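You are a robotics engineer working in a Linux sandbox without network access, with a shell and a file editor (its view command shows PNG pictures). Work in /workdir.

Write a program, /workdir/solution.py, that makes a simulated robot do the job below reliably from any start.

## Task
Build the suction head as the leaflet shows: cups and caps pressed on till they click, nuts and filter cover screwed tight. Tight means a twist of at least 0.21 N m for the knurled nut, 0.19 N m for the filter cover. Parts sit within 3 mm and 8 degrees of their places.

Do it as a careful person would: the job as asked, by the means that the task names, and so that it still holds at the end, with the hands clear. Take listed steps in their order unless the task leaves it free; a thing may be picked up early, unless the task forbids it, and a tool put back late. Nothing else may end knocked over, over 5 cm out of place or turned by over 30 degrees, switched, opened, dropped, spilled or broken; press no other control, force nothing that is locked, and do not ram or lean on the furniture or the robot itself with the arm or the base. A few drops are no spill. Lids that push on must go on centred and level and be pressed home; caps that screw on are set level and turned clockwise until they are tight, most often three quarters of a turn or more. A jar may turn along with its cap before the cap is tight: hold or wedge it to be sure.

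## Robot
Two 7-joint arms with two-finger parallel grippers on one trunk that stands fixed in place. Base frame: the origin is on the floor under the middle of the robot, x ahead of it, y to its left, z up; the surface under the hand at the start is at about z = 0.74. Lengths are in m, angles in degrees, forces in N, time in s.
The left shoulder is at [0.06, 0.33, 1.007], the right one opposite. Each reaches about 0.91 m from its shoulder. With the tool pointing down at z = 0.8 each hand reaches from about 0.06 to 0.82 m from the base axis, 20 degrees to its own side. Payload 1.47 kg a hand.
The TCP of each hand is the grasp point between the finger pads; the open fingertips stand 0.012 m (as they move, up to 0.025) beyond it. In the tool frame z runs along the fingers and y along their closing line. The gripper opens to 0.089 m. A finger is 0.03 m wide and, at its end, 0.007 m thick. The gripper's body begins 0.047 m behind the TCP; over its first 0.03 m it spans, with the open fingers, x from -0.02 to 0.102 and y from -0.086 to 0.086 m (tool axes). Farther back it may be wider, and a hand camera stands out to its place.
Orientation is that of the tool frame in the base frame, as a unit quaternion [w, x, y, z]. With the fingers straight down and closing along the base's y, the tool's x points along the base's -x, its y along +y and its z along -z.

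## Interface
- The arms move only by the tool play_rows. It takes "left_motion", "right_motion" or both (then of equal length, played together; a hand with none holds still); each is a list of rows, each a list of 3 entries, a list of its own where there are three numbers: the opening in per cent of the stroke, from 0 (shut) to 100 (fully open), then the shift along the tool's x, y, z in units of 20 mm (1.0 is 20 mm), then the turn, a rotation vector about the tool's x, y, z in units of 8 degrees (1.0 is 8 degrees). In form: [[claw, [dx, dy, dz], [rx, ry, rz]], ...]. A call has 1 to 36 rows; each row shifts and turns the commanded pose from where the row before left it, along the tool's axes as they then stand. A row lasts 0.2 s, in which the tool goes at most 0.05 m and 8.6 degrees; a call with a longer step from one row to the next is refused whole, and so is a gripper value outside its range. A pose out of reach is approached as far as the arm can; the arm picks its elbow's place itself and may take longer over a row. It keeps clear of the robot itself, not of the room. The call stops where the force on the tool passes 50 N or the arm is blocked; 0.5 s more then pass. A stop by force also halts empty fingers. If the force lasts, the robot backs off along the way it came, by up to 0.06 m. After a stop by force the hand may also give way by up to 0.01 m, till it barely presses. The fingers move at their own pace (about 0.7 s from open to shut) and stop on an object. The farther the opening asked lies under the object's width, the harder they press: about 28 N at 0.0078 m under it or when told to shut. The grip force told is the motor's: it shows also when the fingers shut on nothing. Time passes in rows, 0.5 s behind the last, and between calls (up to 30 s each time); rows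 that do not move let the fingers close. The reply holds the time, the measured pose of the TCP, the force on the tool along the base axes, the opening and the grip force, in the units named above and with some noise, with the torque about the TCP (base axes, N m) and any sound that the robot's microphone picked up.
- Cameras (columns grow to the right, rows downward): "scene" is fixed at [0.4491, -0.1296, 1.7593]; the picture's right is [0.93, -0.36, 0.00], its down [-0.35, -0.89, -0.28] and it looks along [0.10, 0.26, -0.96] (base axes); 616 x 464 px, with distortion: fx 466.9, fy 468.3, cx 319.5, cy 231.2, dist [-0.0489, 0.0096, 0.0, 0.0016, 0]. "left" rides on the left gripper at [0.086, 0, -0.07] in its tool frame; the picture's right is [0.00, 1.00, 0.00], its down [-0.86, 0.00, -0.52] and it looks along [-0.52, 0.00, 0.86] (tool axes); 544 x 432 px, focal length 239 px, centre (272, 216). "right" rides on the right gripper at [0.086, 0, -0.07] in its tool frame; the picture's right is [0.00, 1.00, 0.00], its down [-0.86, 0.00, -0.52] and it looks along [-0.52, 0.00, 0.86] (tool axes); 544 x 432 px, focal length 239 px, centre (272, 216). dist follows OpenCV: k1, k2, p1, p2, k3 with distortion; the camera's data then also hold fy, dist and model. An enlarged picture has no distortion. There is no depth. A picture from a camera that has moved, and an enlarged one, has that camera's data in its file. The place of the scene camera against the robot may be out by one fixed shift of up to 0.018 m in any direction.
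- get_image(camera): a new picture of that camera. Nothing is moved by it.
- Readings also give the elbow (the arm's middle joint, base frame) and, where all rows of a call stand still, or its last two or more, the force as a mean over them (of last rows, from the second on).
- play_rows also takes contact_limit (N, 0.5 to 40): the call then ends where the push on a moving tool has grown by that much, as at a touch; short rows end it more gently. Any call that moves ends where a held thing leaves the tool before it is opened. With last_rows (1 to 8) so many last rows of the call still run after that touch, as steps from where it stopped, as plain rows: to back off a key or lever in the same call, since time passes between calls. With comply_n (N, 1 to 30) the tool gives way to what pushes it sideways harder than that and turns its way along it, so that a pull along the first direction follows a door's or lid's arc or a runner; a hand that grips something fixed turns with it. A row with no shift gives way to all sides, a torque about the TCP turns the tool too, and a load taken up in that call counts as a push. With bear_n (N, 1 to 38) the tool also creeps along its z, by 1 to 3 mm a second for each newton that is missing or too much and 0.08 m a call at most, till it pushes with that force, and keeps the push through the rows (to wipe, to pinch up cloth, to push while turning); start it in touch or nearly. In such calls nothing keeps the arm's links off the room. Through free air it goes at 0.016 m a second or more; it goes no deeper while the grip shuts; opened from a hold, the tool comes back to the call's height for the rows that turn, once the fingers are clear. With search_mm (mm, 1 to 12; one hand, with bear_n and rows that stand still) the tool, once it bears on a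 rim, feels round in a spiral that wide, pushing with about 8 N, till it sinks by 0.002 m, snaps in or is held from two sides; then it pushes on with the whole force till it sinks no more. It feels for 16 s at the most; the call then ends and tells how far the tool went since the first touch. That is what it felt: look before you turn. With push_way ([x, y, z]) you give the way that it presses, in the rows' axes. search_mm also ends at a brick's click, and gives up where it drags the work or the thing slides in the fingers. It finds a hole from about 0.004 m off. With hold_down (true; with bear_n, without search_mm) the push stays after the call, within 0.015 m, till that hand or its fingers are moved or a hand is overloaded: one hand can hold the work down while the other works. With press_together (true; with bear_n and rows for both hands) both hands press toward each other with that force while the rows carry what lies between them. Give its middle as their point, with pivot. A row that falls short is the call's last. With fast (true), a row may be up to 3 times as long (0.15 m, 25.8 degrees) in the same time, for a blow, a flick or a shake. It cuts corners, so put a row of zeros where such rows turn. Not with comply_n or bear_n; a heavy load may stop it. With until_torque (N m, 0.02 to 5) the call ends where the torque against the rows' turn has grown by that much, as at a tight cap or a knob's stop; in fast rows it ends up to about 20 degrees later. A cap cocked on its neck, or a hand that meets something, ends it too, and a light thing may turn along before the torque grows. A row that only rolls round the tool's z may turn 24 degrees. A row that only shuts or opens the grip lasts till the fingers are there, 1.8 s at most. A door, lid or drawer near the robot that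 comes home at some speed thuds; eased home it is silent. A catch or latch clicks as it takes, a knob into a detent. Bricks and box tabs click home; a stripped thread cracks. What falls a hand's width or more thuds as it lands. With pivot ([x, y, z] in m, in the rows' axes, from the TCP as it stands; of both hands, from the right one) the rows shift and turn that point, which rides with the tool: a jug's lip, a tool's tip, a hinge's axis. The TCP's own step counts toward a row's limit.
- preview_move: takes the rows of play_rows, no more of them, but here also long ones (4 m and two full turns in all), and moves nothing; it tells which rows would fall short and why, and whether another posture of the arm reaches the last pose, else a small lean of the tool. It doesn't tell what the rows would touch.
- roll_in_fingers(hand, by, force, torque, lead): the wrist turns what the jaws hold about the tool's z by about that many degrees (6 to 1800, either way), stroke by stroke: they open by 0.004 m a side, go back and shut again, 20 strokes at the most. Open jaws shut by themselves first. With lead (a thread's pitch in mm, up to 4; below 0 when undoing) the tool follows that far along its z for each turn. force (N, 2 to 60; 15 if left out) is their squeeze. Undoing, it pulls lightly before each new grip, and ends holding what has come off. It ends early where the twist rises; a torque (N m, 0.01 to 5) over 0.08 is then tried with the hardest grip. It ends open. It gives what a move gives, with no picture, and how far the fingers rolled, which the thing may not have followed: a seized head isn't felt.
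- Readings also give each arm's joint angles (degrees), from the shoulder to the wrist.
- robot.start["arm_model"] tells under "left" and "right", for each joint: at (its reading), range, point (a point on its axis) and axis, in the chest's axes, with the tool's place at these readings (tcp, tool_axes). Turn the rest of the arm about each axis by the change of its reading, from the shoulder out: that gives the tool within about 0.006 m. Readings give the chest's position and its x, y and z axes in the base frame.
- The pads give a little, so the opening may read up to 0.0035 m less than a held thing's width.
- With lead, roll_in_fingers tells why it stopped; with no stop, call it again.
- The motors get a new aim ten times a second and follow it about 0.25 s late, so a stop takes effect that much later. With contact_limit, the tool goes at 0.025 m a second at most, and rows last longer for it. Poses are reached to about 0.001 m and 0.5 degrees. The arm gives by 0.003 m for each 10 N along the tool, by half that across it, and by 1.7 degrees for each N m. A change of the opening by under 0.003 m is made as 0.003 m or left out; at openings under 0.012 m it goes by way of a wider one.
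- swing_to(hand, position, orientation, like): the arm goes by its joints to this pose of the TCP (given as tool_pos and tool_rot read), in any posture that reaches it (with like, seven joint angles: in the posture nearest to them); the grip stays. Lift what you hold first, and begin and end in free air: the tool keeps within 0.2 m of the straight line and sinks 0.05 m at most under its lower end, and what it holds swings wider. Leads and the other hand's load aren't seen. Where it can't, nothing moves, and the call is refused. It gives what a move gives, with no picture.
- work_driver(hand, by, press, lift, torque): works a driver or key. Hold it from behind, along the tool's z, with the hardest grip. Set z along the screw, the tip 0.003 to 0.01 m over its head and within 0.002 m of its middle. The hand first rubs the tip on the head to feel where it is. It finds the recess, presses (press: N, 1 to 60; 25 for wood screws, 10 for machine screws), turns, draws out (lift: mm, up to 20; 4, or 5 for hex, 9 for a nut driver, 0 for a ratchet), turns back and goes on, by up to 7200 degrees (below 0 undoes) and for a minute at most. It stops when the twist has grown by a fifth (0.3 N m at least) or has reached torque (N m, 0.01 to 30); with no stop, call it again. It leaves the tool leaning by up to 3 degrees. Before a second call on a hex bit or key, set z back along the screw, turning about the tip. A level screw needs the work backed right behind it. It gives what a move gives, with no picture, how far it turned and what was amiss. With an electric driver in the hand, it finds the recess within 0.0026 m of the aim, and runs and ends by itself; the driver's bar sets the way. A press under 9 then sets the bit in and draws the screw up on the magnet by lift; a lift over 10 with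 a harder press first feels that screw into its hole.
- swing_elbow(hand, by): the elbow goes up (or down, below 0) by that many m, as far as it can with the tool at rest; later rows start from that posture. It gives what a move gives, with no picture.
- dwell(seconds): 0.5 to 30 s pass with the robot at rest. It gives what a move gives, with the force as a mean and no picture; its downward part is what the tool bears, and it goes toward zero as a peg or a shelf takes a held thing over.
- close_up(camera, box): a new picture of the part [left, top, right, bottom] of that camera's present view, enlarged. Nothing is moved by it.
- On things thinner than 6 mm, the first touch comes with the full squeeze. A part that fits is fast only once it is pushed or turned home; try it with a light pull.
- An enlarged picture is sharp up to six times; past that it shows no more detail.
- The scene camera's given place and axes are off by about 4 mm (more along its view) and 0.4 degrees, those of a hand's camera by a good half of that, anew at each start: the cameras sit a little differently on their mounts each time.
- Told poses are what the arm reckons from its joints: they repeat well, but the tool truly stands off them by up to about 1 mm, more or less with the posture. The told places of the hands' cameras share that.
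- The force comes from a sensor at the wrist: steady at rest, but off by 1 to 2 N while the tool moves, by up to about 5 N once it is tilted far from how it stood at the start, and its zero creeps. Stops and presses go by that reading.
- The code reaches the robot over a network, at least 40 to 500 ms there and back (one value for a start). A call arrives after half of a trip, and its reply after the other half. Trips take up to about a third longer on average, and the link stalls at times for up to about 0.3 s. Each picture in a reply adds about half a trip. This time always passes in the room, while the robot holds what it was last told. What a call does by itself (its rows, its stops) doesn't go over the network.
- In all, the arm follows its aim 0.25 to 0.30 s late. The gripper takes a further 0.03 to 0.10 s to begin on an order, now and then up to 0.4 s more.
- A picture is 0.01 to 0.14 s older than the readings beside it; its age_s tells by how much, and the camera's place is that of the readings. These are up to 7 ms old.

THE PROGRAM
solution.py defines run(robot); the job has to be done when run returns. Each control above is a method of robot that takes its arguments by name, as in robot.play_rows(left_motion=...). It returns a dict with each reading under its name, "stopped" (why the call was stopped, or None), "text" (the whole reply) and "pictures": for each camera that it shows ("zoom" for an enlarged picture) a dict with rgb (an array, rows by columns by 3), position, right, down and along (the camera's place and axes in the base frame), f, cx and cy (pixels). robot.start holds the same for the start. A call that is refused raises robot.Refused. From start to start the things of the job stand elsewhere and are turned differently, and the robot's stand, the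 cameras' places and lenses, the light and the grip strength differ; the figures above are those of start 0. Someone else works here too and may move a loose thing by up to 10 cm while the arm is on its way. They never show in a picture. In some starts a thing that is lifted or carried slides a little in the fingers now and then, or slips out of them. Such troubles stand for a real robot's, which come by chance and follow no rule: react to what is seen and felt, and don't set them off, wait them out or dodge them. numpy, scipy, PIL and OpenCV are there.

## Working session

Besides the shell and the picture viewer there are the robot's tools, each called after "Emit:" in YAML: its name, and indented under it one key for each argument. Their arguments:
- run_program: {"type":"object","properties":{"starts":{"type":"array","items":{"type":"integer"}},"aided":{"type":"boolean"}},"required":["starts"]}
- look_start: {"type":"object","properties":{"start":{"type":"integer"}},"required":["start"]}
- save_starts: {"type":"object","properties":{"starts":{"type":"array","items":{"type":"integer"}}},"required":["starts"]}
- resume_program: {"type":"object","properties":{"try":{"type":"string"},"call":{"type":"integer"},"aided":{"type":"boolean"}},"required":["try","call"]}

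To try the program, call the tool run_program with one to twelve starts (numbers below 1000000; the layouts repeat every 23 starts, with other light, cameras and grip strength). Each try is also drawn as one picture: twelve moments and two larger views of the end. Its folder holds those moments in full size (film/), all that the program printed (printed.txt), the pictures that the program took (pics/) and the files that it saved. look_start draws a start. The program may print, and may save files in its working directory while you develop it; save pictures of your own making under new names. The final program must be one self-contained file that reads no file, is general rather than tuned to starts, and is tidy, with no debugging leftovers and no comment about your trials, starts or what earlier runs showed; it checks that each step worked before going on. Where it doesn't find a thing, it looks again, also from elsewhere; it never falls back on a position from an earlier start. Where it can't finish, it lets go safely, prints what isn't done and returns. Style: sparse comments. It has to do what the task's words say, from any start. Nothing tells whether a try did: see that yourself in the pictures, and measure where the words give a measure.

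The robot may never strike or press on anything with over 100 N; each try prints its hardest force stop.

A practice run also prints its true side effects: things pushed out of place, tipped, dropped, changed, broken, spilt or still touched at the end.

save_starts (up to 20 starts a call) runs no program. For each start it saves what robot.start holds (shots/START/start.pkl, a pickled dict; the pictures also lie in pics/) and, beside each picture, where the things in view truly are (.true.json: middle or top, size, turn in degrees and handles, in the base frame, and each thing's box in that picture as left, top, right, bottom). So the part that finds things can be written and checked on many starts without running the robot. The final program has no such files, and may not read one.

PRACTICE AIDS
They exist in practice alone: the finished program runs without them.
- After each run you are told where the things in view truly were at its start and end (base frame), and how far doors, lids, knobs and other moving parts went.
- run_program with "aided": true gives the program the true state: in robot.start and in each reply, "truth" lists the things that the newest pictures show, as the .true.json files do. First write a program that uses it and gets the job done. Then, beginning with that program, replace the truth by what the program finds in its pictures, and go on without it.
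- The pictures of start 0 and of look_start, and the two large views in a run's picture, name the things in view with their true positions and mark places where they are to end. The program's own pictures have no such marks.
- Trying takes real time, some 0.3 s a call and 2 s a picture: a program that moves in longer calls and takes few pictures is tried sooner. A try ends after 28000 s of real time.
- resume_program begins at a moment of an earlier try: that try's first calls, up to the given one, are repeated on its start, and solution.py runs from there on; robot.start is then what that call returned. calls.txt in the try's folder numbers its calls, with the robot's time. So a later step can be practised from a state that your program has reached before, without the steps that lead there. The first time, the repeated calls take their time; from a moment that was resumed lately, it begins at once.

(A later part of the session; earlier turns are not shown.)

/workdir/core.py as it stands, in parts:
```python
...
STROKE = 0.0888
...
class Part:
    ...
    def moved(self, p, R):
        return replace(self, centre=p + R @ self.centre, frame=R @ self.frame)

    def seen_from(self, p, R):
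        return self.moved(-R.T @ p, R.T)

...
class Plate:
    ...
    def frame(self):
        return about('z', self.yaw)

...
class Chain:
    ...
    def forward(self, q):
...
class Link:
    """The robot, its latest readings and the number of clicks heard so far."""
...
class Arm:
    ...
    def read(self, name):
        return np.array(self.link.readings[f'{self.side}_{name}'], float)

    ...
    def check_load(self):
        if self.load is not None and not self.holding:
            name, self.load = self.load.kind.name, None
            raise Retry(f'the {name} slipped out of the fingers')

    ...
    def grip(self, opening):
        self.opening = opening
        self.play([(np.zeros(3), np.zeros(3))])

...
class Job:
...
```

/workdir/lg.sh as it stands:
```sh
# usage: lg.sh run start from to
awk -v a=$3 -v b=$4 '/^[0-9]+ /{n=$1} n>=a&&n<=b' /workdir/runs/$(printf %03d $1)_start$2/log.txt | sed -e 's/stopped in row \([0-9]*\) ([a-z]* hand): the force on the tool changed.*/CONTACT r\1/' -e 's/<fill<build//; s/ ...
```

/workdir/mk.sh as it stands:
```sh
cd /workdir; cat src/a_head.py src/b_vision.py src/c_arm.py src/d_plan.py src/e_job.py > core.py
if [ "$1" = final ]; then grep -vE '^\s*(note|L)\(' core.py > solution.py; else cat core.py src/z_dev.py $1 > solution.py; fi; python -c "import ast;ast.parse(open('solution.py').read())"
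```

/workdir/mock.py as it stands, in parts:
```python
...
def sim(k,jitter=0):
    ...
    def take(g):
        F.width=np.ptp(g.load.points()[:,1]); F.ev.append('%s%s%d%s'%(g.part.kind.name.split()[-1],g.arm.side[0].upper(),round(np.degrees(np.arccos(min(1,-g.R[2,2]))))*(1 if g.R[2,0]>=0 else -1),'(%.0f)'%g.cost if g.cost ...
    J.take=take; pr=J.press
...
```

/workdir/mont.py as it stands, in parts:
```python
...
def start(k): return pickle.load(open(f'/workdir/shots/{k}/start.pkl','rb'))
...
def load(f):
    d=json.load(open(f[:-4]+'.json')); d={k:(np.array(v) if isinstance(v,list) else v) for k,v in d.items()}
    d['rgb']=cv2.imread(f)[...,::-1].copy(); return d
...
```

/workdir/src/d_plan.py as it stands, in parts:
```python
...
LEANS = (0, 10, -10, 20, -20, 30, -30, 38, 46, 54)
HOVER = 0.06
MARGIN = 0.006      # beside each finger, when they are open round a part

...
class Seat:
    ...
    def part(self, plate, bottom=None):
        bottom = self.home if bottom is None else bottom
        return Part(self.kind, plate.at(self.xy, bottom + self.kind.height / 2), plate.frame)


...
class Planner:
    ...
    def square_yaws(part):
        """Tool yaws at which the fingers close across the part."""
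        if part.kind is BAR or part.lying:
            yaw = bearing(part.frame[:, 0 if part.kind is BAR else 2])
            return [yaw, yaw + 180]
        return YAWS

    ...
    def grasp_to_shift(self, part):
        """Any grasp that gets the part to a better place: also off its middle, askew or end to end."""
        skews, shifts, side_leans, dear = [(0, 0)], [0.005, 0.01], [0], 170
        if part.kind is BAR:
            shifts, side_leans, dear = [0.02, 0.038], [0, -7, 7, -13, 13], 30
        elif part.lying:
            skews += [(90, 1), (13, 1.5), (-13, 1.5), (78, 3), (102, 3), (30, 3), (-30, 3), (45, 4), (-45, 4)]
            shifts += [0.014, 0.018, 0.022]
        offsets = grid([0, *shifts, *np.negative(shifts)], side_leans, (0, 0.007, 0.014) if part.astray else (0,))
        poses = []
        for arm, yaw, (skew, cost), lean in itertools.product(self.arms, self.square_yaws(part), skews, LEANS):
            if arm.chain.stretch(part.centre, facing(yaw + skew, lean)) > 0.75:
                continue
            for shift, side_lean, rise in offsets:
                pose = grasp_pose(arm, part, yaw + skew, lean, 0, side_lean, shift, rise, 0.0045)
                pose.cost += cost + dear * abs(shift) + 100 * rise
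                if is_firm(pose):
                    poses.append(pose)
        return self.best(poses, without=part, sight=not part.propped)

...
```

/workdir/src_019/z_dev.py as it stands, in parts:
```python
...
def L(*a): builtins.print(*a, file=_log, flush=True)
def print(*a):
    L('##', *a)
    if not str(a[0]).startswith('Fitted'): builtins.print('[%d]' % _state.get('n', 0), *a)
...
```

```bash
cd /workdir && python - <<'E'
p='src/d_plan.py'; s=open(p).read()
s=s.replace('''        skews, shifts, side_leans, dear = [(0, 0)], [0.005, 0.01], [0], 170
''','''        skews, shifts, side_leans, dear = {0: 0}, [0.005, 0.01], [0], 170
''').replace('''            skews += [(90, 1), (13, 1.5), (-13, 1.5), (78, 3), (102, 3), (30, 3), (-30, 3), (45, 4), (-45, 4)]
            shifts += [0.014, 0.018, 0.022]
''','''            skews, shifts = SKEWS, shifts + [0.014, 0.018, 0.022]
''').replace("for arm, yaw, (skew, cost), lean in itertools.product(self.arms, self.square_yaws(part), skews, LEANS):","for arm, yaw, skew, lean in itertools.product(self.arms, self.square_yaws(part), skews, LEANS):").replace("pose.cost += cost + dear","pose.cost += skews[skew] + dear")
s=s.replace("HOVER = 0.06\n","SKEWS = {0: 0, 90: 1, 13: 1.5, -13: 1.5, 78: 3, 102: 3, 30: 3, -30: 3, 45: 4, -45: 4, 60: 4, -60: 4}   # and their costs\nHOVER = 0.06\n")
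open(p,'w').write(s)
s=open('mock.py').read()
s=s.replace("'(%.0f)'%g.cost if g.cost>4 else ''","'(%.0f k%.0f s%.0f)'%(g.cost,np.degrees(np.arcsin(min(1,abs(g.part.seen_from(g.p,g.R).frame[1,2])))),1e3*abs(g.load.centre[0])) if g.cost>4 else ''")
open('mock.py','w').write(s)
E
sh mk.sh; (python mock.py 20 22 0 1 2 3 4 5 6 7 8 9 > m0.txt &  python mock.py 10 11 12 13 14 15 16 17 18 19 21 > m1.txt; wait); sleep 20; cat m0.txt m1.txt
```

```text
20 cpu27 sim820 barL0* nutL10 nutL0* nutL20 nutL0* capL0 capL60 capL0* capL0(5 k45 s0) capR53 capL0* ringL-6* ringL0* ringL-6* ringL10(5 k0 s12) ringL0* cupL0* cupL0* cupL0* cupR0* filterR12* coverR0*
22 cpu11 sim774 barL0* nutL0* nutL-10 nutL0* capL60 capL0* capR0(5 k13 s18) capL60 capL0* ringL0* ringL0* ringR12* ringL0* cupL0* cupR18* cupR0* cupR0* filterR0* coverR0*
0 cpu14 sim751 barL6* nutL0* nutL0* capL10 capL60 capL0* capL0 capL60 capL0* ringL0* ringL0* ringL6* ringL0* cupR18* cupR6* cupR6* cupR0* filterR0* coverR0*
1 cpu8 sim756 barL0* nutL0* nutL20 nutL0* capL53 capL0* capR-30 capL0* ringL0* ringL0* ringL6* ringL0* cupL0* cupR12* cupR6* cupR0* filterR0* coverR30 coverR0*
2 cpu8 sim719 barL0* nutL0* nutL0* capL60 capL0* capR0 capL53 capL0* ringL0* ringL0* ringL-6* ringL0* cupL6* cupL0* cupL0* cupR0* filterR0* coverR0*
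3 cpu22 sim825 barR18* nutL0* nutL0 nutL0* capR0 capR60 capR0* capR0 capR60 capR0* ringL-12* ringL0* ringL-6* ringL-6* cupR0* cupR0* cupR0* cupR0* filterR0* coverR0*
4 cpu21 sim767 barR12* nutL0* nutL0* capR-30 capR0* capR-10 capL60 capL0* ringL0* ringL0* ringL0* ringL0 ringL0* cupL0* cupR0* cupR0* cupR0* filterR0* coverR0*
5 cpu24 sim786 barR12* nutL0* nutL0* capL-10 capL53 capL0* capR-10 capR-30 capR0* ringL0* ringL0* ringL0* ringL0* cupL0* cupR0* cupR0* cupR0* filterR0* coverL20 coverR0*
6 cpu21 sim745 barL12* nutL0* nutL0* capL0 capL60 capL0* capL10 capL60 capL0* ringL12* ringL0* ringL0* ringL6* cupR6* cupL0* cupR0* cupR0* filterR0* coverR0*
7 cpu12 sim714 barL18* nutL0* nutL0* capR-30 capR0* capR0 capR-30 capR0* ringR6* ringR0* ringL6* ringL0* cupL0* cupL0* cupR0* cupR0* filterR0* coverR0*
8 cpu18 sim731 barL0* nutL0* nutL0* capL0 capL-30 capL0* capL0 capL60 capL0* ringL0* ringL0* ringL6* ringL0* cupL6* cupL0* cupR0* cupR0* filterR0* coverR0*
9 cpu18 sim770 barR-10 barL0* nutL0* nutL0* capL0 capL-30 capL0* capR10 capR-30 capR0* ringL18* ringL0* ringL6* ringL0* cupR0* cupR0* cupR0* cupR0* filterR0* coverR0*
10 cpu15 sim772 barL0* nutL0* nutL30 nutL0* capL0 capL53 capL0* capR10 capR-30 capR0* ringL6* ringL6* ringL0* ringL0* cupL0* cupL0* cupL0* cupR6* filterR0* coverR0*
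11 cpu10 sim743 barL18* nutL0* nutL0* capR53 capL0* capR0 capR60 capR0* ringL0* ringL0* ringL6* ringL12* cupL0* cupR6* cupL0* cupR0* filterR0* coverR0*
12 cpu8 sim772 barR20 barL0* nutL0* nutL0* capR60 capL0* capR-30 capR0* ringL0* ringL-6* ringL0* ringL54(6 k0 s11) ringL0* cupL6* cupL0* cupR0* cupR6* IK![ 0.789 -0.213  0.895] filterR18* coverR0*
13 cpu25 sim753 barL0* nutL0* nutR0* capR0 capL60 capL0* capL0 capL60 capL0* ringL0* ringL0* ringR0* ringR18* cupR0* cupR0* cupR0* cupR6* filterR-6* coverR0*
14 cpu12 sim711 barR12* nutL0* nutL0* capL-30 capL0* capL60 capL0* ringL18* ringR18* ringR12* ringR0* cupL0* cupR0* cupR0* cupR0* filterR0* coverR0*
15 cpu16 sim759 barL12* nutL0* nutL0 nutL0* capL60 capL0* capL0 capL53 capL0* ringL0* ringR12* ringR0* ringL0* cupL0* cupR0* cupR0* cupL0* filterR0* coverR0*
16 cpu16 sim780 barL54(8 k0 s13) barL0* nutL0* nutL0* capR53 capR0* capL0 capL53 capL0* ringL0* ringL0* ringL12* ringL6* cupL0* cupR6* cupR0* cupR0* filterR0* coverL10 coverR0*
17 cpu20 sim834 barL0* nutL0* nutR10 nutR0* capL60 capR0* capR0 capR53 capR0* ringL6* ringL0* ringL18* ringL38 ringR0* cupR0* cupR0* cupR0* cupR0* filterR-30 filterR0* coverR30 coverR0*
18 cpu10 sim713 barL0* nutL0* nutL0* capL60 capL0* capL10 capL60 capL0* ringL0* ringL0* ringL18* ringL6* cupL0* cupR0* cupR0* cupR0* filterR0* coverR0*
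19 cpu14 sim723 barL18* nutL0* nutL0* capL53 capL0* capL0 capL-30 capL0* ringL-12* ringL0* ringL-12* ringL0* cupL0* cupR0* IK![ 0.765 -0.218  0.894] cupR0* cupR0* filterR0* coverR0*
21 cpu13 sim747 barL38(4 k0 s8) barL0* nutL0* nutL0* capL-30 capL0* capL0 capL-30 capL0* ringL0* ringL0* ringL0* ringL0* cupL0* cupL0* cupR0* cupR0* filterR0* coverR0*
```

```bash
cd /workdir && cat > h_drop.py <<'E'

# ---- development only: in aided tries, let parts fall to practise the recovery
_swing = Arm.swing
_H = dict(on=False, rng=None, dropped=set(), truth=None, p=0.6)
def _truth(tag, kind=None):
    t = _H['truth'] or []
    L('  TRUTH', tag, [(x['name'].split()[-1], np.round(x['centre'], 4).tolist(), x.get('turn', x.get('yaw')), x.get('tilt')) for x in t if kind is None or x['name'] == kind.name])
_call2 = Link.call
def _call3(self, control, **k):
    r = _call2(self, control, **k)
    if r.get('truth'): 
        _H['truth'] = r['truth']
        if _H.get('kind'): _truth('pic', _H['kind'])
    return r
Link.call = _call3
def _dswing(self, p, R, q):
    j = _state['job']; key = len(j.todo)
    if _H['on'] and self.load is not None and key not in _H['dropped'] and _H['rng'].random() < _H['p']:
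        _H['dropped'].add(key)
        f = _H['rng'].uniform(0.3, 1.0); q0 = self.read('joint angles'); qm = q0 + f * (q - q0)
        if _swing(self, *self.chain.forward(qm)[:2], qm):
            print('DROP %s at %s' % (self.load.kind.name, self.load.moved(*self.pose).centre))
            _H['kind'] = self.load.kind
            self.grip(min(self.load.kind.width + 0.012, STROKE)); self.grip(0); self.check_load()
    return _swing(self, p, R, q)
Arm.swing = _dswing
_fill = Job.fill
def _dfill(self, seat):
    try: return _fill(self, seat)
    except GiveUp as e:
        if not _H['on']: raise
        print('FAILED', e); self.bench.fitted.append(replace(seat.part(self.bench.plate), centre=np.array([2., 2, 0.8])))
        return True
    finally: _H['kind'] = None
Job.fill = _dfill
_run2 = run
def run(robot):
    _H['on'] = bool(robot.start.get('truth'))
    _H['rng'] = np.random.default_rng(int(robot.start['pictures']['left']['rgb'].sum()) % 100000)
    _run2(robot)
E
sh mk.sh h_drop.py; python - <<'E'
import json,glob
f=glob.glob('/workdir/shots/0/pics/*.true.json')[0]
print(json.load(open(f))['things'][:2])
E
```

```text
[{'name': 'spacer ring', 'centre': [0.68, 0.375, 0.746], 'size': [0.02, 0.02, 0.012], 'yaw': -156.0, 'tilt': 0, 'foot_top_z': [0.74, 0.752], 'box': [331, 129, 340, 139]}, {'name': 'spacer ring', 'centre': [0.522, 0.067, 0.746], 'size': [0.02, 0.02, 0.012], 'yaw': 0.0, 'tilt': 0, 'foot_top_z': [0.74, 0.752], 'box': [315, 270, 325, 281]}]
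```

Emit:
run_program:
  starts: [135,137,127,139,141,131]

```text
start 135: the program ran to its end; ended at 1131 s after 585 calls; force stops 0; side effects: none; picture: runs/020_start135/film.png
truly, at the start (base frame, m): spacer ring middle [0.709, 0.265, 0.746], turned -99.0 degrees; spacer ring middle [0.723, 0.022, 0.746], turned -66.0 degrees; spacer ring middle [0.57, 0.084, 0.746], turned 5.0 degrees; spacer ring middle [0.662, 0.339, 0.746], turned -79.0 degrees; stop bar middle [0.551, 0.229, 0.748], turned 165.0 degrees; air filter middle [0.813, -0.182, 0.757], turned 117.0 degrees; suction cup middle [0.576, 0.022, 0.757], turned 42.0 degrees; suction cup middle [0.49, -0.16, 0.757], turned 118.0 degrees; suction cup middle [0.504, 0.017, 0.757], turned 157.0 degrees; suction cup middle [0.452, -0.267, 0.757], turned 19.0 degrees; blanking cap middle [0.734, 0.107, 0.748], turned 134.0 degrees; knurled nut middle [0.787, 0.353, 0.748], turned -178.0 degrees; blanking cap middle [0.45, 0.085, 0.748], turned 2.0 degrees; knurled nut middle [0.791, 0.122, 0.748], turned 0.0 degrees; filter cover middle [0.521, -0.071, 0.766], turned 92.0 degrees
truly, at the end (base frame, m): spacer ring middle [0.62, 0.134, 0.789], turned -100.0 degrees; spacer ring middle [0.62, 0.014, 0.789], turned -67.0 degrees; spacer ring middle [0.68, 0.134, 0.789], turned 6.0 degrees; spacer ring middle [0.68, 0.015, 0.789], turned -83.0 degrees; stop bar middle [0.651, 0.195, 0.786], turned 89.0 degrees; air filter middle [0.65, -0.065, 0.804], turned 117.0 degrees; suction cup middle [0.62, 0.135, 0.812], turned 65.0 degrees; suction cup middle [0.68, 0.015, 0.812], turned 118.0 degrees; suction cup middle [0.68, 0.135, 0.812], turned 158.0 degrees; suction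 cup middle [0.62, 0.015, 0.812], turned 20.0 degrees; blanking cap middle [0.62, 0.075, 0.797], turned -125.0 degrees; knurled nut middle [0.684, 0.195, 0.802], turned 156.0 degrees; blanking cap middle [0.68, 0.075, 0.797], turned 49.0 degrees; knurled nut middle [0.616, 0.195, 0.802], turned 3.0 degrees; filter cover middle [0.65, -0.065, 0.805], turned 97.0 degrees
[101] The knurled nut has not found its seat; feeling for it.
[147] The knurled nut has not found its seat; feeling for it.
[192] Setback: the blanking cap slipped out of the fingers.
[289] The blanking cap has not found its seat; feeling for it.
[412] Setback: the suction cup has slid in the fingers.
[436] The suction cup has not found its seat; feeling for it.
[465] The suction cup has not found its seat; feeling for it.
[497] The suction cup has not found its seat; feeling for it.
[585] The suction head is built.

start 137: the program ran to its end; ended at 1234 s after 624 calls; force stops 0; side effects: none; picture: runs/020_start137/film.png
truly, at the start (base frame, m): spacer ring middle [0.531, 0.218, 0.746], turned 100.0 degrees; spacer ring middle [0.646, 0.317, 0.746], turned -177.0 degrees; spacer ring middle [0.768, -0.071, 0.746], turned 152.0 degrees; spacer ring middle [0.655, 0.216, 0.746], turned -172.0 degrees; stop bar middle [0.403, 0.076, 0.748], turned 9.0 degrees; air filter middle [0.683, -0.227, 0.757], turned 168.0 degrees; suction cup middle [0.66, -0.309, 0.757], turned -135.0 degrees; suction cup middle [0.373, -0.181, 0.757], turned -40.0 degrees; suction cup middle [0.813, -0.133, 0.757], turned 172.0 degrees; suction cup middle [0.493, 0.017, 0.757], turned 108.0 degrees; blanking cap middle [0.503, 0.155, 0.748], turned -131.0 degrees; knurled nut middle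 [0.527, -0.16, 0.748], turned 115.0 degrees; blanking cap middle [0.673, -0.058, 0.748], turned -146.0 degrees; knurled nut middle [0.773, 0.106, 0.748], turned -136.0 degrees; filter cover middle [0.733, -0.296, 0.766], turned 61.0 degrees
truly, at the end (base frame, m): spacer ring middle [0.631, 0.085, 0.789], turned 100.0 degrees; spacer ring middle [0.57, -0.035, 0.789], turned -177.0 degrees; spacer ring middle [0.571, 0.085, 0.789], turned 54.0 degrees; stop bar middle [0.601, 0.145, 0.786], turned 90.0 degrees; air filter middle [0.6, -0.115, 0.804], turned 170.0 degrees; suction cup middle [0.63, -0.035, 0.812], turned -138.0 degrees; suction cup middle [0.57, -0.035, 0.812], turned -38.0 degrees; suction cup middle [0.57, 0.085, 0.812], turned 165.0 degrees; suction cup middle [0.63, 0.085, 0.812], turned 110.0 degrees; blanking cap middle [0.63, 0.025, 0.797], turned 31.0 degrees; knurled nut middle [0.634, 0.145, 0.802], turned 73.0 degrees; blanking cap middle [0.57, 0.025, 0.797], turned 95.0 degrees; knurled nut middle [0.566, 0.145, 0.802], turned -163.0 degrees; filter cover middle [0.6, -0.115, 0.805], turned 68.0 degrees
[67] Setback: the stop bar slipped out of the fingers.
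[110] Setback: the knurled nut has slid in the fingers.
[131] The knurled nut has not found its seat; feeling for it.
[174] Setback: the knurled nut has slid in the fingers.
[331] Setback: the spacer ring slipped out of the fingers.
[338] The spacer ring is not where it was; looking again.
[344] The spacer ring is not where it was; looking again.
[350] The spacer ring is not where it was; looking again.
[356] The spacer ring is not where it was; looking again.
[369] The spacer ring is not where it was; looking again.
[375] The spacer ring is not where it was; looking again.
[381] The spacer ring is not where it was; looking again.
[388] The spacer ring is not where it was; looking again.
[481] The suction cup has not found its seat; feeling for it.
[511] The suction cup has not found its seat; feeling for it.
[540] The suction cup has not found its seat; feeling for it.
[624] The suction head is built.

start 127: the program ran to its end; ended at 1117 s after 481 calls; force stops 0; side effects: none; picture: runs/020_start127/film.png
truly, at the start (base frame, m): spacer ring middle [0.619, 0.506, 0.746], turned 155.0 degrees; spacer ring middle [0.852, 0.36, 0.746], turned -74.0 degrees; spacer ring middle [0.76, 0.144, 0.746], turned -84.0 degrees; spacer ring middle [0.612, 0.307, 0.746], turned 46.0 degrees; stop bar middle [0.774, -0.012, 0.748], turned -38.0 degrees; air filter middle [0.796, -0.091, 0.757], turned -164.0 degrees; suction cup middle [0.602, -0.224, 0.757], turned -115.0 degrees; suction cup middle [0.79, -0.213, 0.757], turned 155.0 degrees; suction cup middle [0.688, -0.054, 0.757], turned -158.0 degrees; suction cup middle [0.466, -0.166, 0.757], turned -160.0 degrees; blanking cap middle [0.492, -0.114, 0.748], turned -7.0 degrees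; knurled nut middle [0.37, 0.298, 0.748], turned 94.0 degrees; blanking cap middle [0.523, 0.224, 0.748], turned -177.0 degrees; knurled nut middle [0.728, 0.254, 0.748], turned -62.0 degrees; filter cover middle [0.49, 0.011, 0.766], turned 31.0 degrees
truly, at the end (base frame, m): spacer ring middle [0.57, 0.065, 0.789], turned 156.0 degrees; spacer ring middle [0.631, 0.065, 0.789], turned -67.0 degrees; stop bar middle [0.6, 0.244, 0.786], turned -90.0 degrees; air filter middle [0.6, -0.015, 0.804], turned -165.0 degrees; suction cup middle [0.63, 0.065, 0.812], turned -113.0 degrees; suction cup middle [0.57, 0.065, 0.812], turned 145.0 degrees; suction cup middle [0.63, 0.185, 0.812], turned -159.0 degrees; suction cup middle [0.57, 0.185, 0.812], turned -157.0 degrees; blanking cap middle [0.57, 0.125, 0.797], turned 171.0 degrees; knurled nut middle [0.566, 0.245, 0.802], turned 112.0 degrees; blanking cap middle [0.63, 0.125, 0.797], turned -87.0 degrees; knurled nut middle [0.634, 0.245, 0.802], turned -89.0 degrees; filter cover middle [0.6, -0.015, 0.805], turned 41.0 degrees
[175] Setback: the fingers did not close on the blanking cap.
[337] The suction cup has not found its seat; feeling for it.
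[420] The suction cup has not found its seat; feeling for it.
[447] The air filter has not found its seat; feeling for it.
[481] The suction head is built.

start 139: the program ran to its end; ended at 1197 s after 501 calls; force stops 0; side effects: none; picture: runs/020_start139/film.png
truly, at the start (base frame, m): spacer ring middle [0.63, 0.365, 0.746], turned 131.0 degrees; spacer ring middle [0.488, 0.156, 0.746], turned 149.0 degrees; spacer ring middle [0.733, 0.04, 0.746], turned 90.0 degrees; spacer ring middle [0.742, 0.216, 0.746], turned 96.0 degrees; stop bar middle [0.429, 0.069, 0.748], turned -164.0 degrees; air filter middle [0.731, -0.099, 0.757], turned 129.0 degrees; suction cup middle [0.556, 0.161, 0.757], turned -24.0 degrees; suction cup middle [0.759, -0.043, 0.757], turned 66.0 degrees; suction cup middle [0.499, -0.268, 0.757], turned -108.0 degrees; suction cup middle [0.652, -0.154, 0.757], turned -57.0 degrees; blanking cap middle [0.711, 0.293, 0.748], turned 86.0 degrees; knurled nut middle [0.642, 0.259, 0.748], turned -119.0 degrees; blanking cap middle [0.703, -0.28, 0.748], turned 167.0 degrees; knurled nut middle [0.819, 0.125, 0.748], turned -11.0 degrees; filter cover middle [0.849, -0.106, 0.766], turned 152.0 degrees
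truly, at the end (base frame, m): spacer ring middle [0.621, 0.015, 0.789], turned 131.0 degrees; spacer ring middle [0.62, 0.135, 0.789], turned 151.0 degrees; spacer ring middle [0.68, 0.015, 0.789], turned 89.0 degrees; stop bar middle [0.65, 0.195, 0.786], turned -90.0 degrees; air filter middle [0.65, -0.065, 0.804], turned 127.0 degrees; suction cup middle [0.68, 0.135, 0.812], turned -21.0 degrees; suction cup middle [0.62, 0.135, 0.812], turned 65.0 degrees; suction cup middle [0.62, 0.015, 0.812], turned -112.0 degrees; suction cup middle [0.68, 0.015, 0.812], turned 66.0 degrees; blanking cap middle [0.68, 0.075, 0.797], turned -124.0 degrees; knurled nut middle [0.684, 0.195, 0.802], turned -70.0 degrees; blanking cap middle [0.62, 0.075, 0.797], turned -51.0 degrees; knurled nut middle [0.616, 0.195, 0.802], turned 34.0 degrees; filter cover middle [0.65, -0.065, 0.805], turned -176.0 degrees
[111] Setback: the knurled nut slipped out of the fingers.
[124] Setback: the fingers did not close on the knurled nut.
[137] Setback: the knurled nut slipped out of the fingers.
[299] The spacer ring has not found its seat; feeling for it.
[340] The suction cup has not found its seat; feeling for it.
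[401] The suction cup has not found its seat; feeling for it.
[457] The air filter has not found its seat; feeling for it.
[501] The suction head is built.

start 141: the program ran to its end; ended at 1165 s after 520 calls; force stops 0; side effects: none; picture: runs/020_start141/film.png
truly, at the start (base frame, m): spacer ring middle [0.591, 0.141, 0.746], turned 178.0 degrees; spacer ring middle [0.752, 0.182, 0.746], turned 25.0 degrees; spacer ring middle [0.696, 0.17, 0.746], turned -78.0 degrees; spacer ring middle [0.47, 0.077, 0.746], turned 160.0 degrees; stop bar middle [0.761, -0.051, 0.748], turned -13.0 degrees; air filter middle [0.688, -0.336, 0.757], turned 32.0 degrees; suction cup middle [0.697, -0.038, 0.757], turned -12.0 degrees; suction cup middle [0.548, -0.31, 0.757], turned 109.0 degrees; suction cup middle [0.524, -0.232, 0.757], turned 172.0 degrees; suction cup middle [0.453, -0.344, 0.757], turned -163.0 degrees; blanking cap middle [0.448, -0.142, 0.748], turned 93.0 degrees; knurled nut middle [0.675, 0.038, 0.748], turned -25.0 degrees; blanking cap middle [0.727, -0.208, 0.748], turned 155.0 degrees; knurled nut middle [0.381, 0.166, 0.748], turned 150.0 degrees; filter cover middle [0.506, -0.131, 0.766], turned 148.0 degrees
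truly, at the end (base frame, m): spacer ring middle [0.63, 0.035, 0.789], turned 178.0 degrees; spacer ring middle [0.57, -0.085, 0.789], turned 25.0 degrees; spacer ring middle [0.63, -0.086, 0.789], turned -62.0 degrees; spacer ring middle [0.571, 0.035, 0.789], turned 165.0 degrees; stop bar middle [0.6, 0.095, 0.786], turned -90.0 degrees; air filter middle [0.601, -0.165, 0.804], turned 32.0 degrees; suction cup middle [0.63, 0.035, 0.812], turned -11.0 degrees; suction cup middle [0.63, -0.085, 0.812], turned 95.0 degrees; suction cup middle [0.57, 0.035, 0.812], turned 123.0 degrees; suction cup middle [0.57, -0.085, 0.812], turned -180.0 degrees; blanking cap middle [0.63, -0.025, 0.797], turned -85.0 degrees; knurled nut middle [0.566, 0.095, 0.802], turned -52.0 degrees; blanking cap middle [0.57, -0.025, 0.797], turned -60.0 degrees; knurled nut middle [0.634, 0.095, 0.802], turned 125.0 degrees; filter cover middle [0.6, -0.165, 0.805], turned 155.0 degrees
[346] The suction cup has not found its seat; feeling for it.
[377] The suction cup has not found its seat; feeling for it.
[425] The suction cup has not found its seat; feeling for it.
[494] The filter cover is not where it was; looking again.
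[520] The suction head is built.

start 131: the program ran to its end; ended at 1129 s after 558 calls; force stops 0; side effects: none; picture: runs/020_start131/film.png
truly, at the start (base frame, m): spacer ring middle [0.77, 0.091, 0.746], turned 10.0 degrees; spacer ring middle [0.704, 0.126, 0.746], turned -82.0 degrees; spacer ring middle [0.482, 0.247, 0.746], turned -11.0 degrees; spacer ring middle [0.774, 0.343, 0.746], turned 165.0 degrees; stop bar middle [0.861, 0.275, 0.748], turned 124.0 degrees; air filter middle [0.551, -0.206, 0.757], turned -52.0 degrees; suction cup middle [0.721, -0.227, 0.757], turned 173.0 degrees; suction cup middle [0.772, -0.143, 0.757], turned 16.0 degrees; suction cup middle [0.612, -0.398, 0.757], turned 114.0 degrees; suction cup middle [0.432, 0.025, 0.757], turned 155.0 degrees; blanking cap middle [0.658, 0.249, 0.748], turned -122.0 degrees; knurled nut middle [0.402, 0.227, 0.748], turned 144.0 degrees; blanking cap middle [0.483, -0.142, 0.748], turned 106.0 degrees; knurled nut middle [0.7, 0.182, 0.748], turned -98.0 degrees; filter cover middle [0.726, 0.008, 0.766], turned -161.0 degrees
truly, at the end (base frame, m): spacer ring middle [0.63, -0.036, 0.789], turned 8.0 degrees; spacer ring middle [0.63, 0.085, 0.789], turned -81.0 degrees; spacer ring middle [0.57, 0.085, 0.789], turned -7.0 degrees; spacer ring middle [0.571, -0.035, 0.789], turned 165.0 degrees; stop bar middle [0.601, 0.145, 0.786], turned 90.0 degrees; air filter middle [0.6, -0.115, 0.804], turned -52.0 degrees; suction cup middle [0.63, -0.035, 0.812], turned 172.0 degrees; suction cup middle [0.57, 0.085, 0.812], turned 17.0 degrees; suction cup middle [0.57, -0.035, 0.812], turned 120.0 degrees; suction cup middle [0.63, 0.085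, 0.812], turned 165.0 degrees; blanking cap middle [0.57, 0.025, 0.797], turned 31.0 degrees; knurled nut middle [0.566, 0.145, 0.802], turned 103.0 degrees; blanking cap middle [0.63, 0.025, 0.797], turned -75.0 degrees; knurled nut middle [0.634, 0.145, 0.802], turned -124.0 degrees; filter cover middle [0.6, -0.115, 0.805], turned -157.0 degrees
[203] Setback: the fingers did not close on the blanking cap.
[359] The suction cup has not found its seat; feeling for it.
[409] The suction cup has not found its seat; feeling for it.
[558] The suction head is built.
```

```bash
cd /workdir; sh lg.sh 20 137 326 400 230 | grep -v "look<.*F \[" | head -90
```

```text
326 t762 l _call3<move<lift [0.6547 0.2162 0.8263] F [-0.2, 0.0, -0.9] Tz 0.0 g 0.0184 26.1 
327 t763 l _call3<move<go [0.6546 0.2162 0.8668] F [0.0, 0.0, -0.9] Tz 0.0 g 0.0 20.7 ['stopped in row 2 (left hand): the held thing left the tool; the commanded pose is now the measured one']
328 t764 l _call3<grip<regain [0.6546 0.2161 0.8669] F [-0.2, 0.0, -0.3] Tz 0.01 g 0.0299 0.0 
329 t765 l _call3<swing<_dswing<swing_over [0.6308 0.0851 0.8698] F [0.0, -0.3, -0.5] Tz 0.0 g 0.0299 0.1 [23, 35, 1, 85, 0, 61, 99] 
331 l _call3<look<is_on<regain pic 51
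 share spacer ring 0.00
## Setback: the spacer ring slipped out of the fingers.
332 t767 l _call3<grip<recover [0.6305 0.084 0.87 ] F [-0.4, 0.3, -0.7] Tz 0.0 g 0.0888 0.1 
333 t768 l _call3<move<lift [0.63 0.0846 0.9201] F [-0.3, 0.2, -1.0] Tz 0.01 g 0.0883 0.1 
335 l _call3<look<recover pic 52
 seen in 52 ring [0.5315 0.2179 0.746 ] up1.0 d0.3; ring [ 0.7683 -0.0726 0.746 ] up1.0 d0.7; cup [ 0.8132 -0.133 0.757 ] up1.0 d0.7; ring [ 0.5767 -0.0181 0.784 ] up1.0 d2.5; cup [0.4937 0.0168 0.757 ] up1.0 d0.6; ring [0.5782 0.
 plan ('left', 'ring [ 0.5767 -0.0181 0.784 ] up1.0 d2.5', array([ 0.5767, -0.0181, 0.805 ]), 'toolz', array([ 0., 0., -1.]), 'cost 3.7') True 4.4s
336 t776 l _call3<swing<_dswing<swing_over [ 0.577 -0.018 0.8646] F [-0.4, -0.2, 0.2] Tz 0.0 g 0.0888 0.0 [34, 35, -1, 84, 0, 60, 109] 
338 l _call3<look<approach pic 53
 seen in 53 cup [0.4928 0.0168 0.757 ] up1.0 d0.7 missing []
## The spacer ring is not where it was; looking again.
339 t779 l _call3<move<lift [ 0.576 -0.0179 0.9447] F [-0.1, 0.2, -1.2] Tz 0.01 g 0.0883 0.1 
341 l _call3<look<approach pic 54
 seen in 54 cup [0.4929 0.017 0.757 ] up1.0 d0.6; ring [ 0.7681 -0.0719 0.746 ] up1.0 d0.6; cup [ 0.8154 -0.1346 0.757 ] up1.0 d0.8 missing []
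 plan ('left', 'ring [0.5782 0.039 0.784 ] up1.0 d2.5', array([0.5782, 0.039 , 0.805 ]), 'toolz', array([ 0., 0., -1.]), 'cost 4.3') True 2.6s
342 t784 l _call3<swing<_dswing<swing_over [0.5784 0.0391 0.8651] F [-0.3, 0.1, -0.4] Tz 0.01 g 0.0888 0.1 [29, 30, 1, 94, 0, 56, 89] 
344 l _call3<look<approach pic 55
 seen in 55 cup [0.4927 0.0167 0.757 ] up1.0 d0.5; ring [ 0.633 -0.0091 0.784 ] up1.0 d0.9 missing []
## The spacer ring is not where it was; looking again.
345 t788 l _call3<move<lift [0.5776 0.0393 0.9446] F [-0.3, -0.2, -0.7] Tz 0.01 g 0.0888 0.0 
347 l _call3<look<approach pic 56
 seen in 56 ring [ 0.7681 -0.0725 0.746 ] up1.0 d0.7; cup [0.4927 0.0167 0.757 ] up1.0 d0.5; cup [ 0.3722 -0.1821 0.757 ] up1.0 d1.2; ring [0.5315 0.2179 0.746 ] up1.0 d0.3; cup [ 0.8154 -0.1346 0.757 ] up1.0 d0.8; ring [0.6357 0.
 plan ('left', 'ring [ 0.6342 -0.0195 0.784 ] up1.0 d2.5', array([ 0.6342, -0.0195, 0.805 ]), 'toolz', array([ 0., 0., -1.]), 'cost 3.3') True 1.3s
348 t792 l _call3<swing<_dswing<swing_over [ 0.634 -0.0194 0.8648] F [-0.1, -0.2, -0.3] Tz 0.01 g 0.0888 0.1 [32, 47, -2, 65, 1, 68, 106] 
350 l _call3<look<approach pic 57
 seen in 57 missing []
## The spacer ring is not where it was; looking again.
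351 t795 l _call3<move<lift [ 0.6343 -0.0196 0.9438] F [-0.2, 0.2, -1.1] Tz 0.01 g 0.0883 0.0 
353 l _call3<look<approach pic 58
 seen in 58 ring [ 0.7681 -0.0718 0.746 ] up1.0 d0.6; cup [0.4926 0.0167 0.757 ] up1.0 d0.6; cup [ 0.8149 -0.1344 0.757 ] up1.0 d0.9; filter [ 0.6838 -0.2286 0.757 ] up1.0 d1.1; cup [ 0.6598 -0.3091 0.757 ] up1.0 d0.8 missing []
 plan ('left', 'ring [0.6357 0.0356 0.784 ] up1.0 d2.3', array([0.6357, 0.0356, 0.805 ]), 'toolz', array([ 0., 0., -1.]), 'cost 4.6') True 2.0s
354 t800 l _call3<swing<_dswing<swing_over [0.6357 0.0352 0.8651] F [0.3, 0.1, -0.3] Tz 0.01 g 0.0888 0.2 [27, 40, 0, 77, 0, 63, 87] 
356 l _call3<look<approach pic 59
 seen in 59 missing []
## The spacer ring is not where it was; looking again.
357 t803 l _call3<move<lift [0.6356 0.0352 0.945 ] F [0.0, 0.4, -0.3] Tz 0.01 g 0.0888 0.1 
359 l _call3<look<approach pic 60
 seen in 60 ring [0.5315 0.2179 0.746 ] up1.0 d0.3; ring [ 0.768 -0.0721 0.746 ] up1.0 d0.7; cup [0.4921 0.0169 0.757 ] up1.0 d0.8; cup [ 0.8145 -0.1348 0.757 ] up1.0 d1.0; cup [ 0.3722 -0.1821 0.757 ] up1.0 d1.2 missing ['spacer 
360 t808 l _call3<swing<_dswing<swing_over [0.4197 0.3207 1.0201] F [0.1, 0.0, -0.2] Tz 0.01 g 0.0888 0.1 [2, -35, 0, 143, -1, 57, 2] 
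362 l _call3<look<overview<search pic 61
363 t810 l _call3<swing<_dswing<swing_over [0.6408 0.3206 1.0204] F [0.7, 0.3, -0.2] Tz -0.02 g 0.0888 0.1 [2, 0, 0, 120, -1, 29, 1] 
365 l _call3<look<overview<search pic 62
 seen in 61 ring [0.5315 0.2179 0.746 ] up1.0 d0.3; cup [0.4939 0.0154 0.757 ] up1.0 d1.1; ring [0.6465 0.3167 0.746 ] up1.0 d0.3 missing ['spacer ring']
 seen in 62 ring [ 0.7685 -0.0718 0.746 ] up1.0 d0.9; ring [0.5315 0.2179 0.746 ] up1.0 d0.3; ring [0.6946 0.2385 0.746 ] up1.0 d1.0; ring [0.6465 0.3167 0.746 ] up1.0 d0.3; ring [0.639 0.046 0.784] up1.0 d2.9; ring [0.5754 0.0473
 plan ('right', 'ring [0.5754 0.0473 0.784 ] up1.0 d3.4', array([0.5751, 0.0463, 0.8064]), 'toolz', array([ 0.03, 0.1 , -0.99]), 'cost 4.4') True 4.2s
366 t819 l _call3<swing<_dswing<swing_over [0.3002 0.6001 1.02 ] F [-0.2, -0.1, -0.2] Tz 0.0 g 0.0888 0.1 [-49, -23, 0, 130, 0, 72, -48] 
367 t823 r _call3<swing<_dswing<swing_over [0.5751 0.045 0.8663] F [-0.1, 0.0, -0.2] Tz 0.02 g 0.0888 0.0 [36, 34, -1, 87, 6, 54, -43] 
369 r _call3<look<approach pic 63
 seen in 63 cup [0.4925 0.0163 0.757 ] up1.0 d0.8 missing []
## The spacer ring is not where it was; looking again.
370 t826 r _call3<move<lift [0.5755 0.0466 0.9464] F [0.3, -0.1, 0.0] Tz 0.03 g 0.0888 0.1 
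372 r _call3<look<approach pic 64
 seen in 64 ring [ 0.7677 -0.0717 0.746 ] up1.0 d0.7; cup [0.4923 0.0164 0.757 ] up1.0 d0.7; cup [ 0.8147 -0.1341 0.757 ] up1.0 d0.8; ring [0.5315 0.2179 0.746 ] up1.0 d0.3; ring [0.5748 0.0356 0.784 ] up1.0 d2.5; cup [ 0.3722 -0.
 plan ('right', 'ring [0.639 0.046 0.784] up1.0 d2.9', array([0.6388, 0.045 , 0.8064]), 'toolz', array([ 0.03, 0.1 , -0.99]), 'cost 4.7') True 4.1s
373 t833 r _call3<swing<_dswing<swing_over [0.6392 0.0455 0.8666] F [-0.2, 0.3, -0.2] Tz 0.02 g 0.0888 0.0 [32, 47, 0, 66, 5, 63, -46] 
375 r _call3<look<approach pic 65
 seen in 65 ring [ 0.5792 -0.011 0.784 ] up1.0 d0.9; ring [ 0.6355 -0.0104 0.784 ] up1.0 d1.1 missing []
## The spacer ring is not where it was; looking again.
376 t836 r _call3<move<lift [0.6388 0.0451 0.9465] F [-0.1, -0.2, -0.2] Tz 0.02 g 0.0888 0.1 
378 r _call3<look<approach pic 66
 seen in 66 ring [0.5315 0.2179 0.746 ] up1.0 d0.3; ring [ 0.7679 -0.0718 0.746 ] up1.0 d0.6; cup [0.4918 0.0163 0.757 ] up1.0 d0.8; filter [ 0.6836 -0.2288 0.757 ] up1.0 d1.0; cup [ 0.8147 -0.1341 0.757 ] up1.0 d0.8; ring [ 0.579
 plan ('right', 'ring [ 0.5791 -0.0188 0.784 ] up1.0 d2.1', array([ 0.5786, -0.0196, 0.8064]), 'toolz', array([ 0.05, 0.09, -0.99]), 'cost 4.1') True 6.1s
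379 t846 r _call3<swing<_dswing<swing_over [ 0.5788 -0.0196 0.866 ] F [0.0, 0.0, -0.2] Tz 0.02 g 0.0888 0.0 [30, 28, 0, 98, 4, 49, -33] 
381 r _call3<look<approach pic 67
 seen in 67 cup [0.4926 0.0169 0.757 ] up1.0 d0.3 missing []
## The spacer ring is not where it was; looking again.
382 t849 r _call3<move<lift [ 0.5783 -0.0196 0.9463] F [0.0, 0.1, -0.2] Tz 0.02 g 0.0888 0.0 
384 r _call3<look<approach pic 68
 seen in 68 cup [0.4926 0.0169 0.757 ] up1.0 d0.3; ring [ 0.7671 -0.0712 0.746 ] up1.0 d0.6; cup [ 0.8139 -0.1337 0.757 ] up1.0 d0.7; cup [ 0.3723 -0.1815 0.757 ] up1.0 d0.9; cover [ 0.7322 -0.2951 0.7665] up1.0 d0.7; ring [0.5796
 plan ('left', 'ring [0.5796 0.0234 0.784 ] up1.0 d2.3', array([0.5796, 0.0234, 0.805 ]), 'toolz', array([ 0., 0., -1.]), 'cost 5.4') True 2.1s
385 t856 r _call3<swing<_dswing<swing_over [ 0.3004 -0.5999 1.0199] F [0.1, 0.1, -0.1] Tz 0.02 g 0.0888 0.1 [-49, -23, 0, 130, 0, 72, -48] 
386 t859 l _call3<swing<_dswing<swing_over [0.5793 0.0237 0.8655] F [0.1, 0.3, -0.6] Tz 0.01 g 0.0888 0.1 [29, 31, 1, 92, -1, 57, 16] 
388 l _call3<look<approach pic 69
 seen in 69 cup [0.4927 0.0169 0.757 ] up1.0 d0.3 missing []
## The spacer ring is not where it was; looking again.
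389 t862 l _call3<move<lift [0.5791 0.0241 0.9457] F [-0.2, 0.0, -0.5] Tz 0.0 g 0.0888 0.0 
391 l _call3<look<approach pic 70
 seen in 70 ring [0.6943 0.2389 0.746 ] up1.0 d0.5; ring [0.6465 0.3167 0.746 ] up1.0 d0.3; cup [0.4927 0.0169 0.757 ] up1.0 d0.3; cup [ 0.372 -0.181 0.757] up1.0 d0.9; ring [0.5315 0.2179 0.746 ] up1.0 d0.3 missing []
 plan ('left', 'ring [0.5315 0.2179 0.746 ] up1.0 d0.3', array([0.5315, 0.2179, 0.767 ]), 'toolz', array([ 0., 0., -1.]), 'cost 0.0') True 0.1s
392 t865 l _call3<swing<_dswing<swing_over [0.5316 0.2192 0.8476] F [0.1, -0.1, -0.3] Tz 0.01 g 0.0888 0.1 [14, 12, -1, 123, 0, 45, -17] 
393 t866 l _call3<move<go [0.5314 0.2184 0.8272] F [-0.2, 0.2, -0.4] Tz 0.01 g 0.0888 0.0 
395 l _call3<look<approach pic 71
 seen in 71 ring [0.5312 0.2178 0.746 ] up1.0 d0.2 missing []
 plan ('left', 'ring [0.5312 0.2178 0.746 ] up1.0 d0.2', array([0.5312, 0.2178, 0.767 ]), 'toolz', array([ 0., 0., -1.]), 'cost -0.5') True 0.1s
396 t868 l _call3<move<go [0.5311 0.2183 0.7867] F [0.0, 0.0, -0.8] Tz 0.01 g 0.0315 0.0 
```

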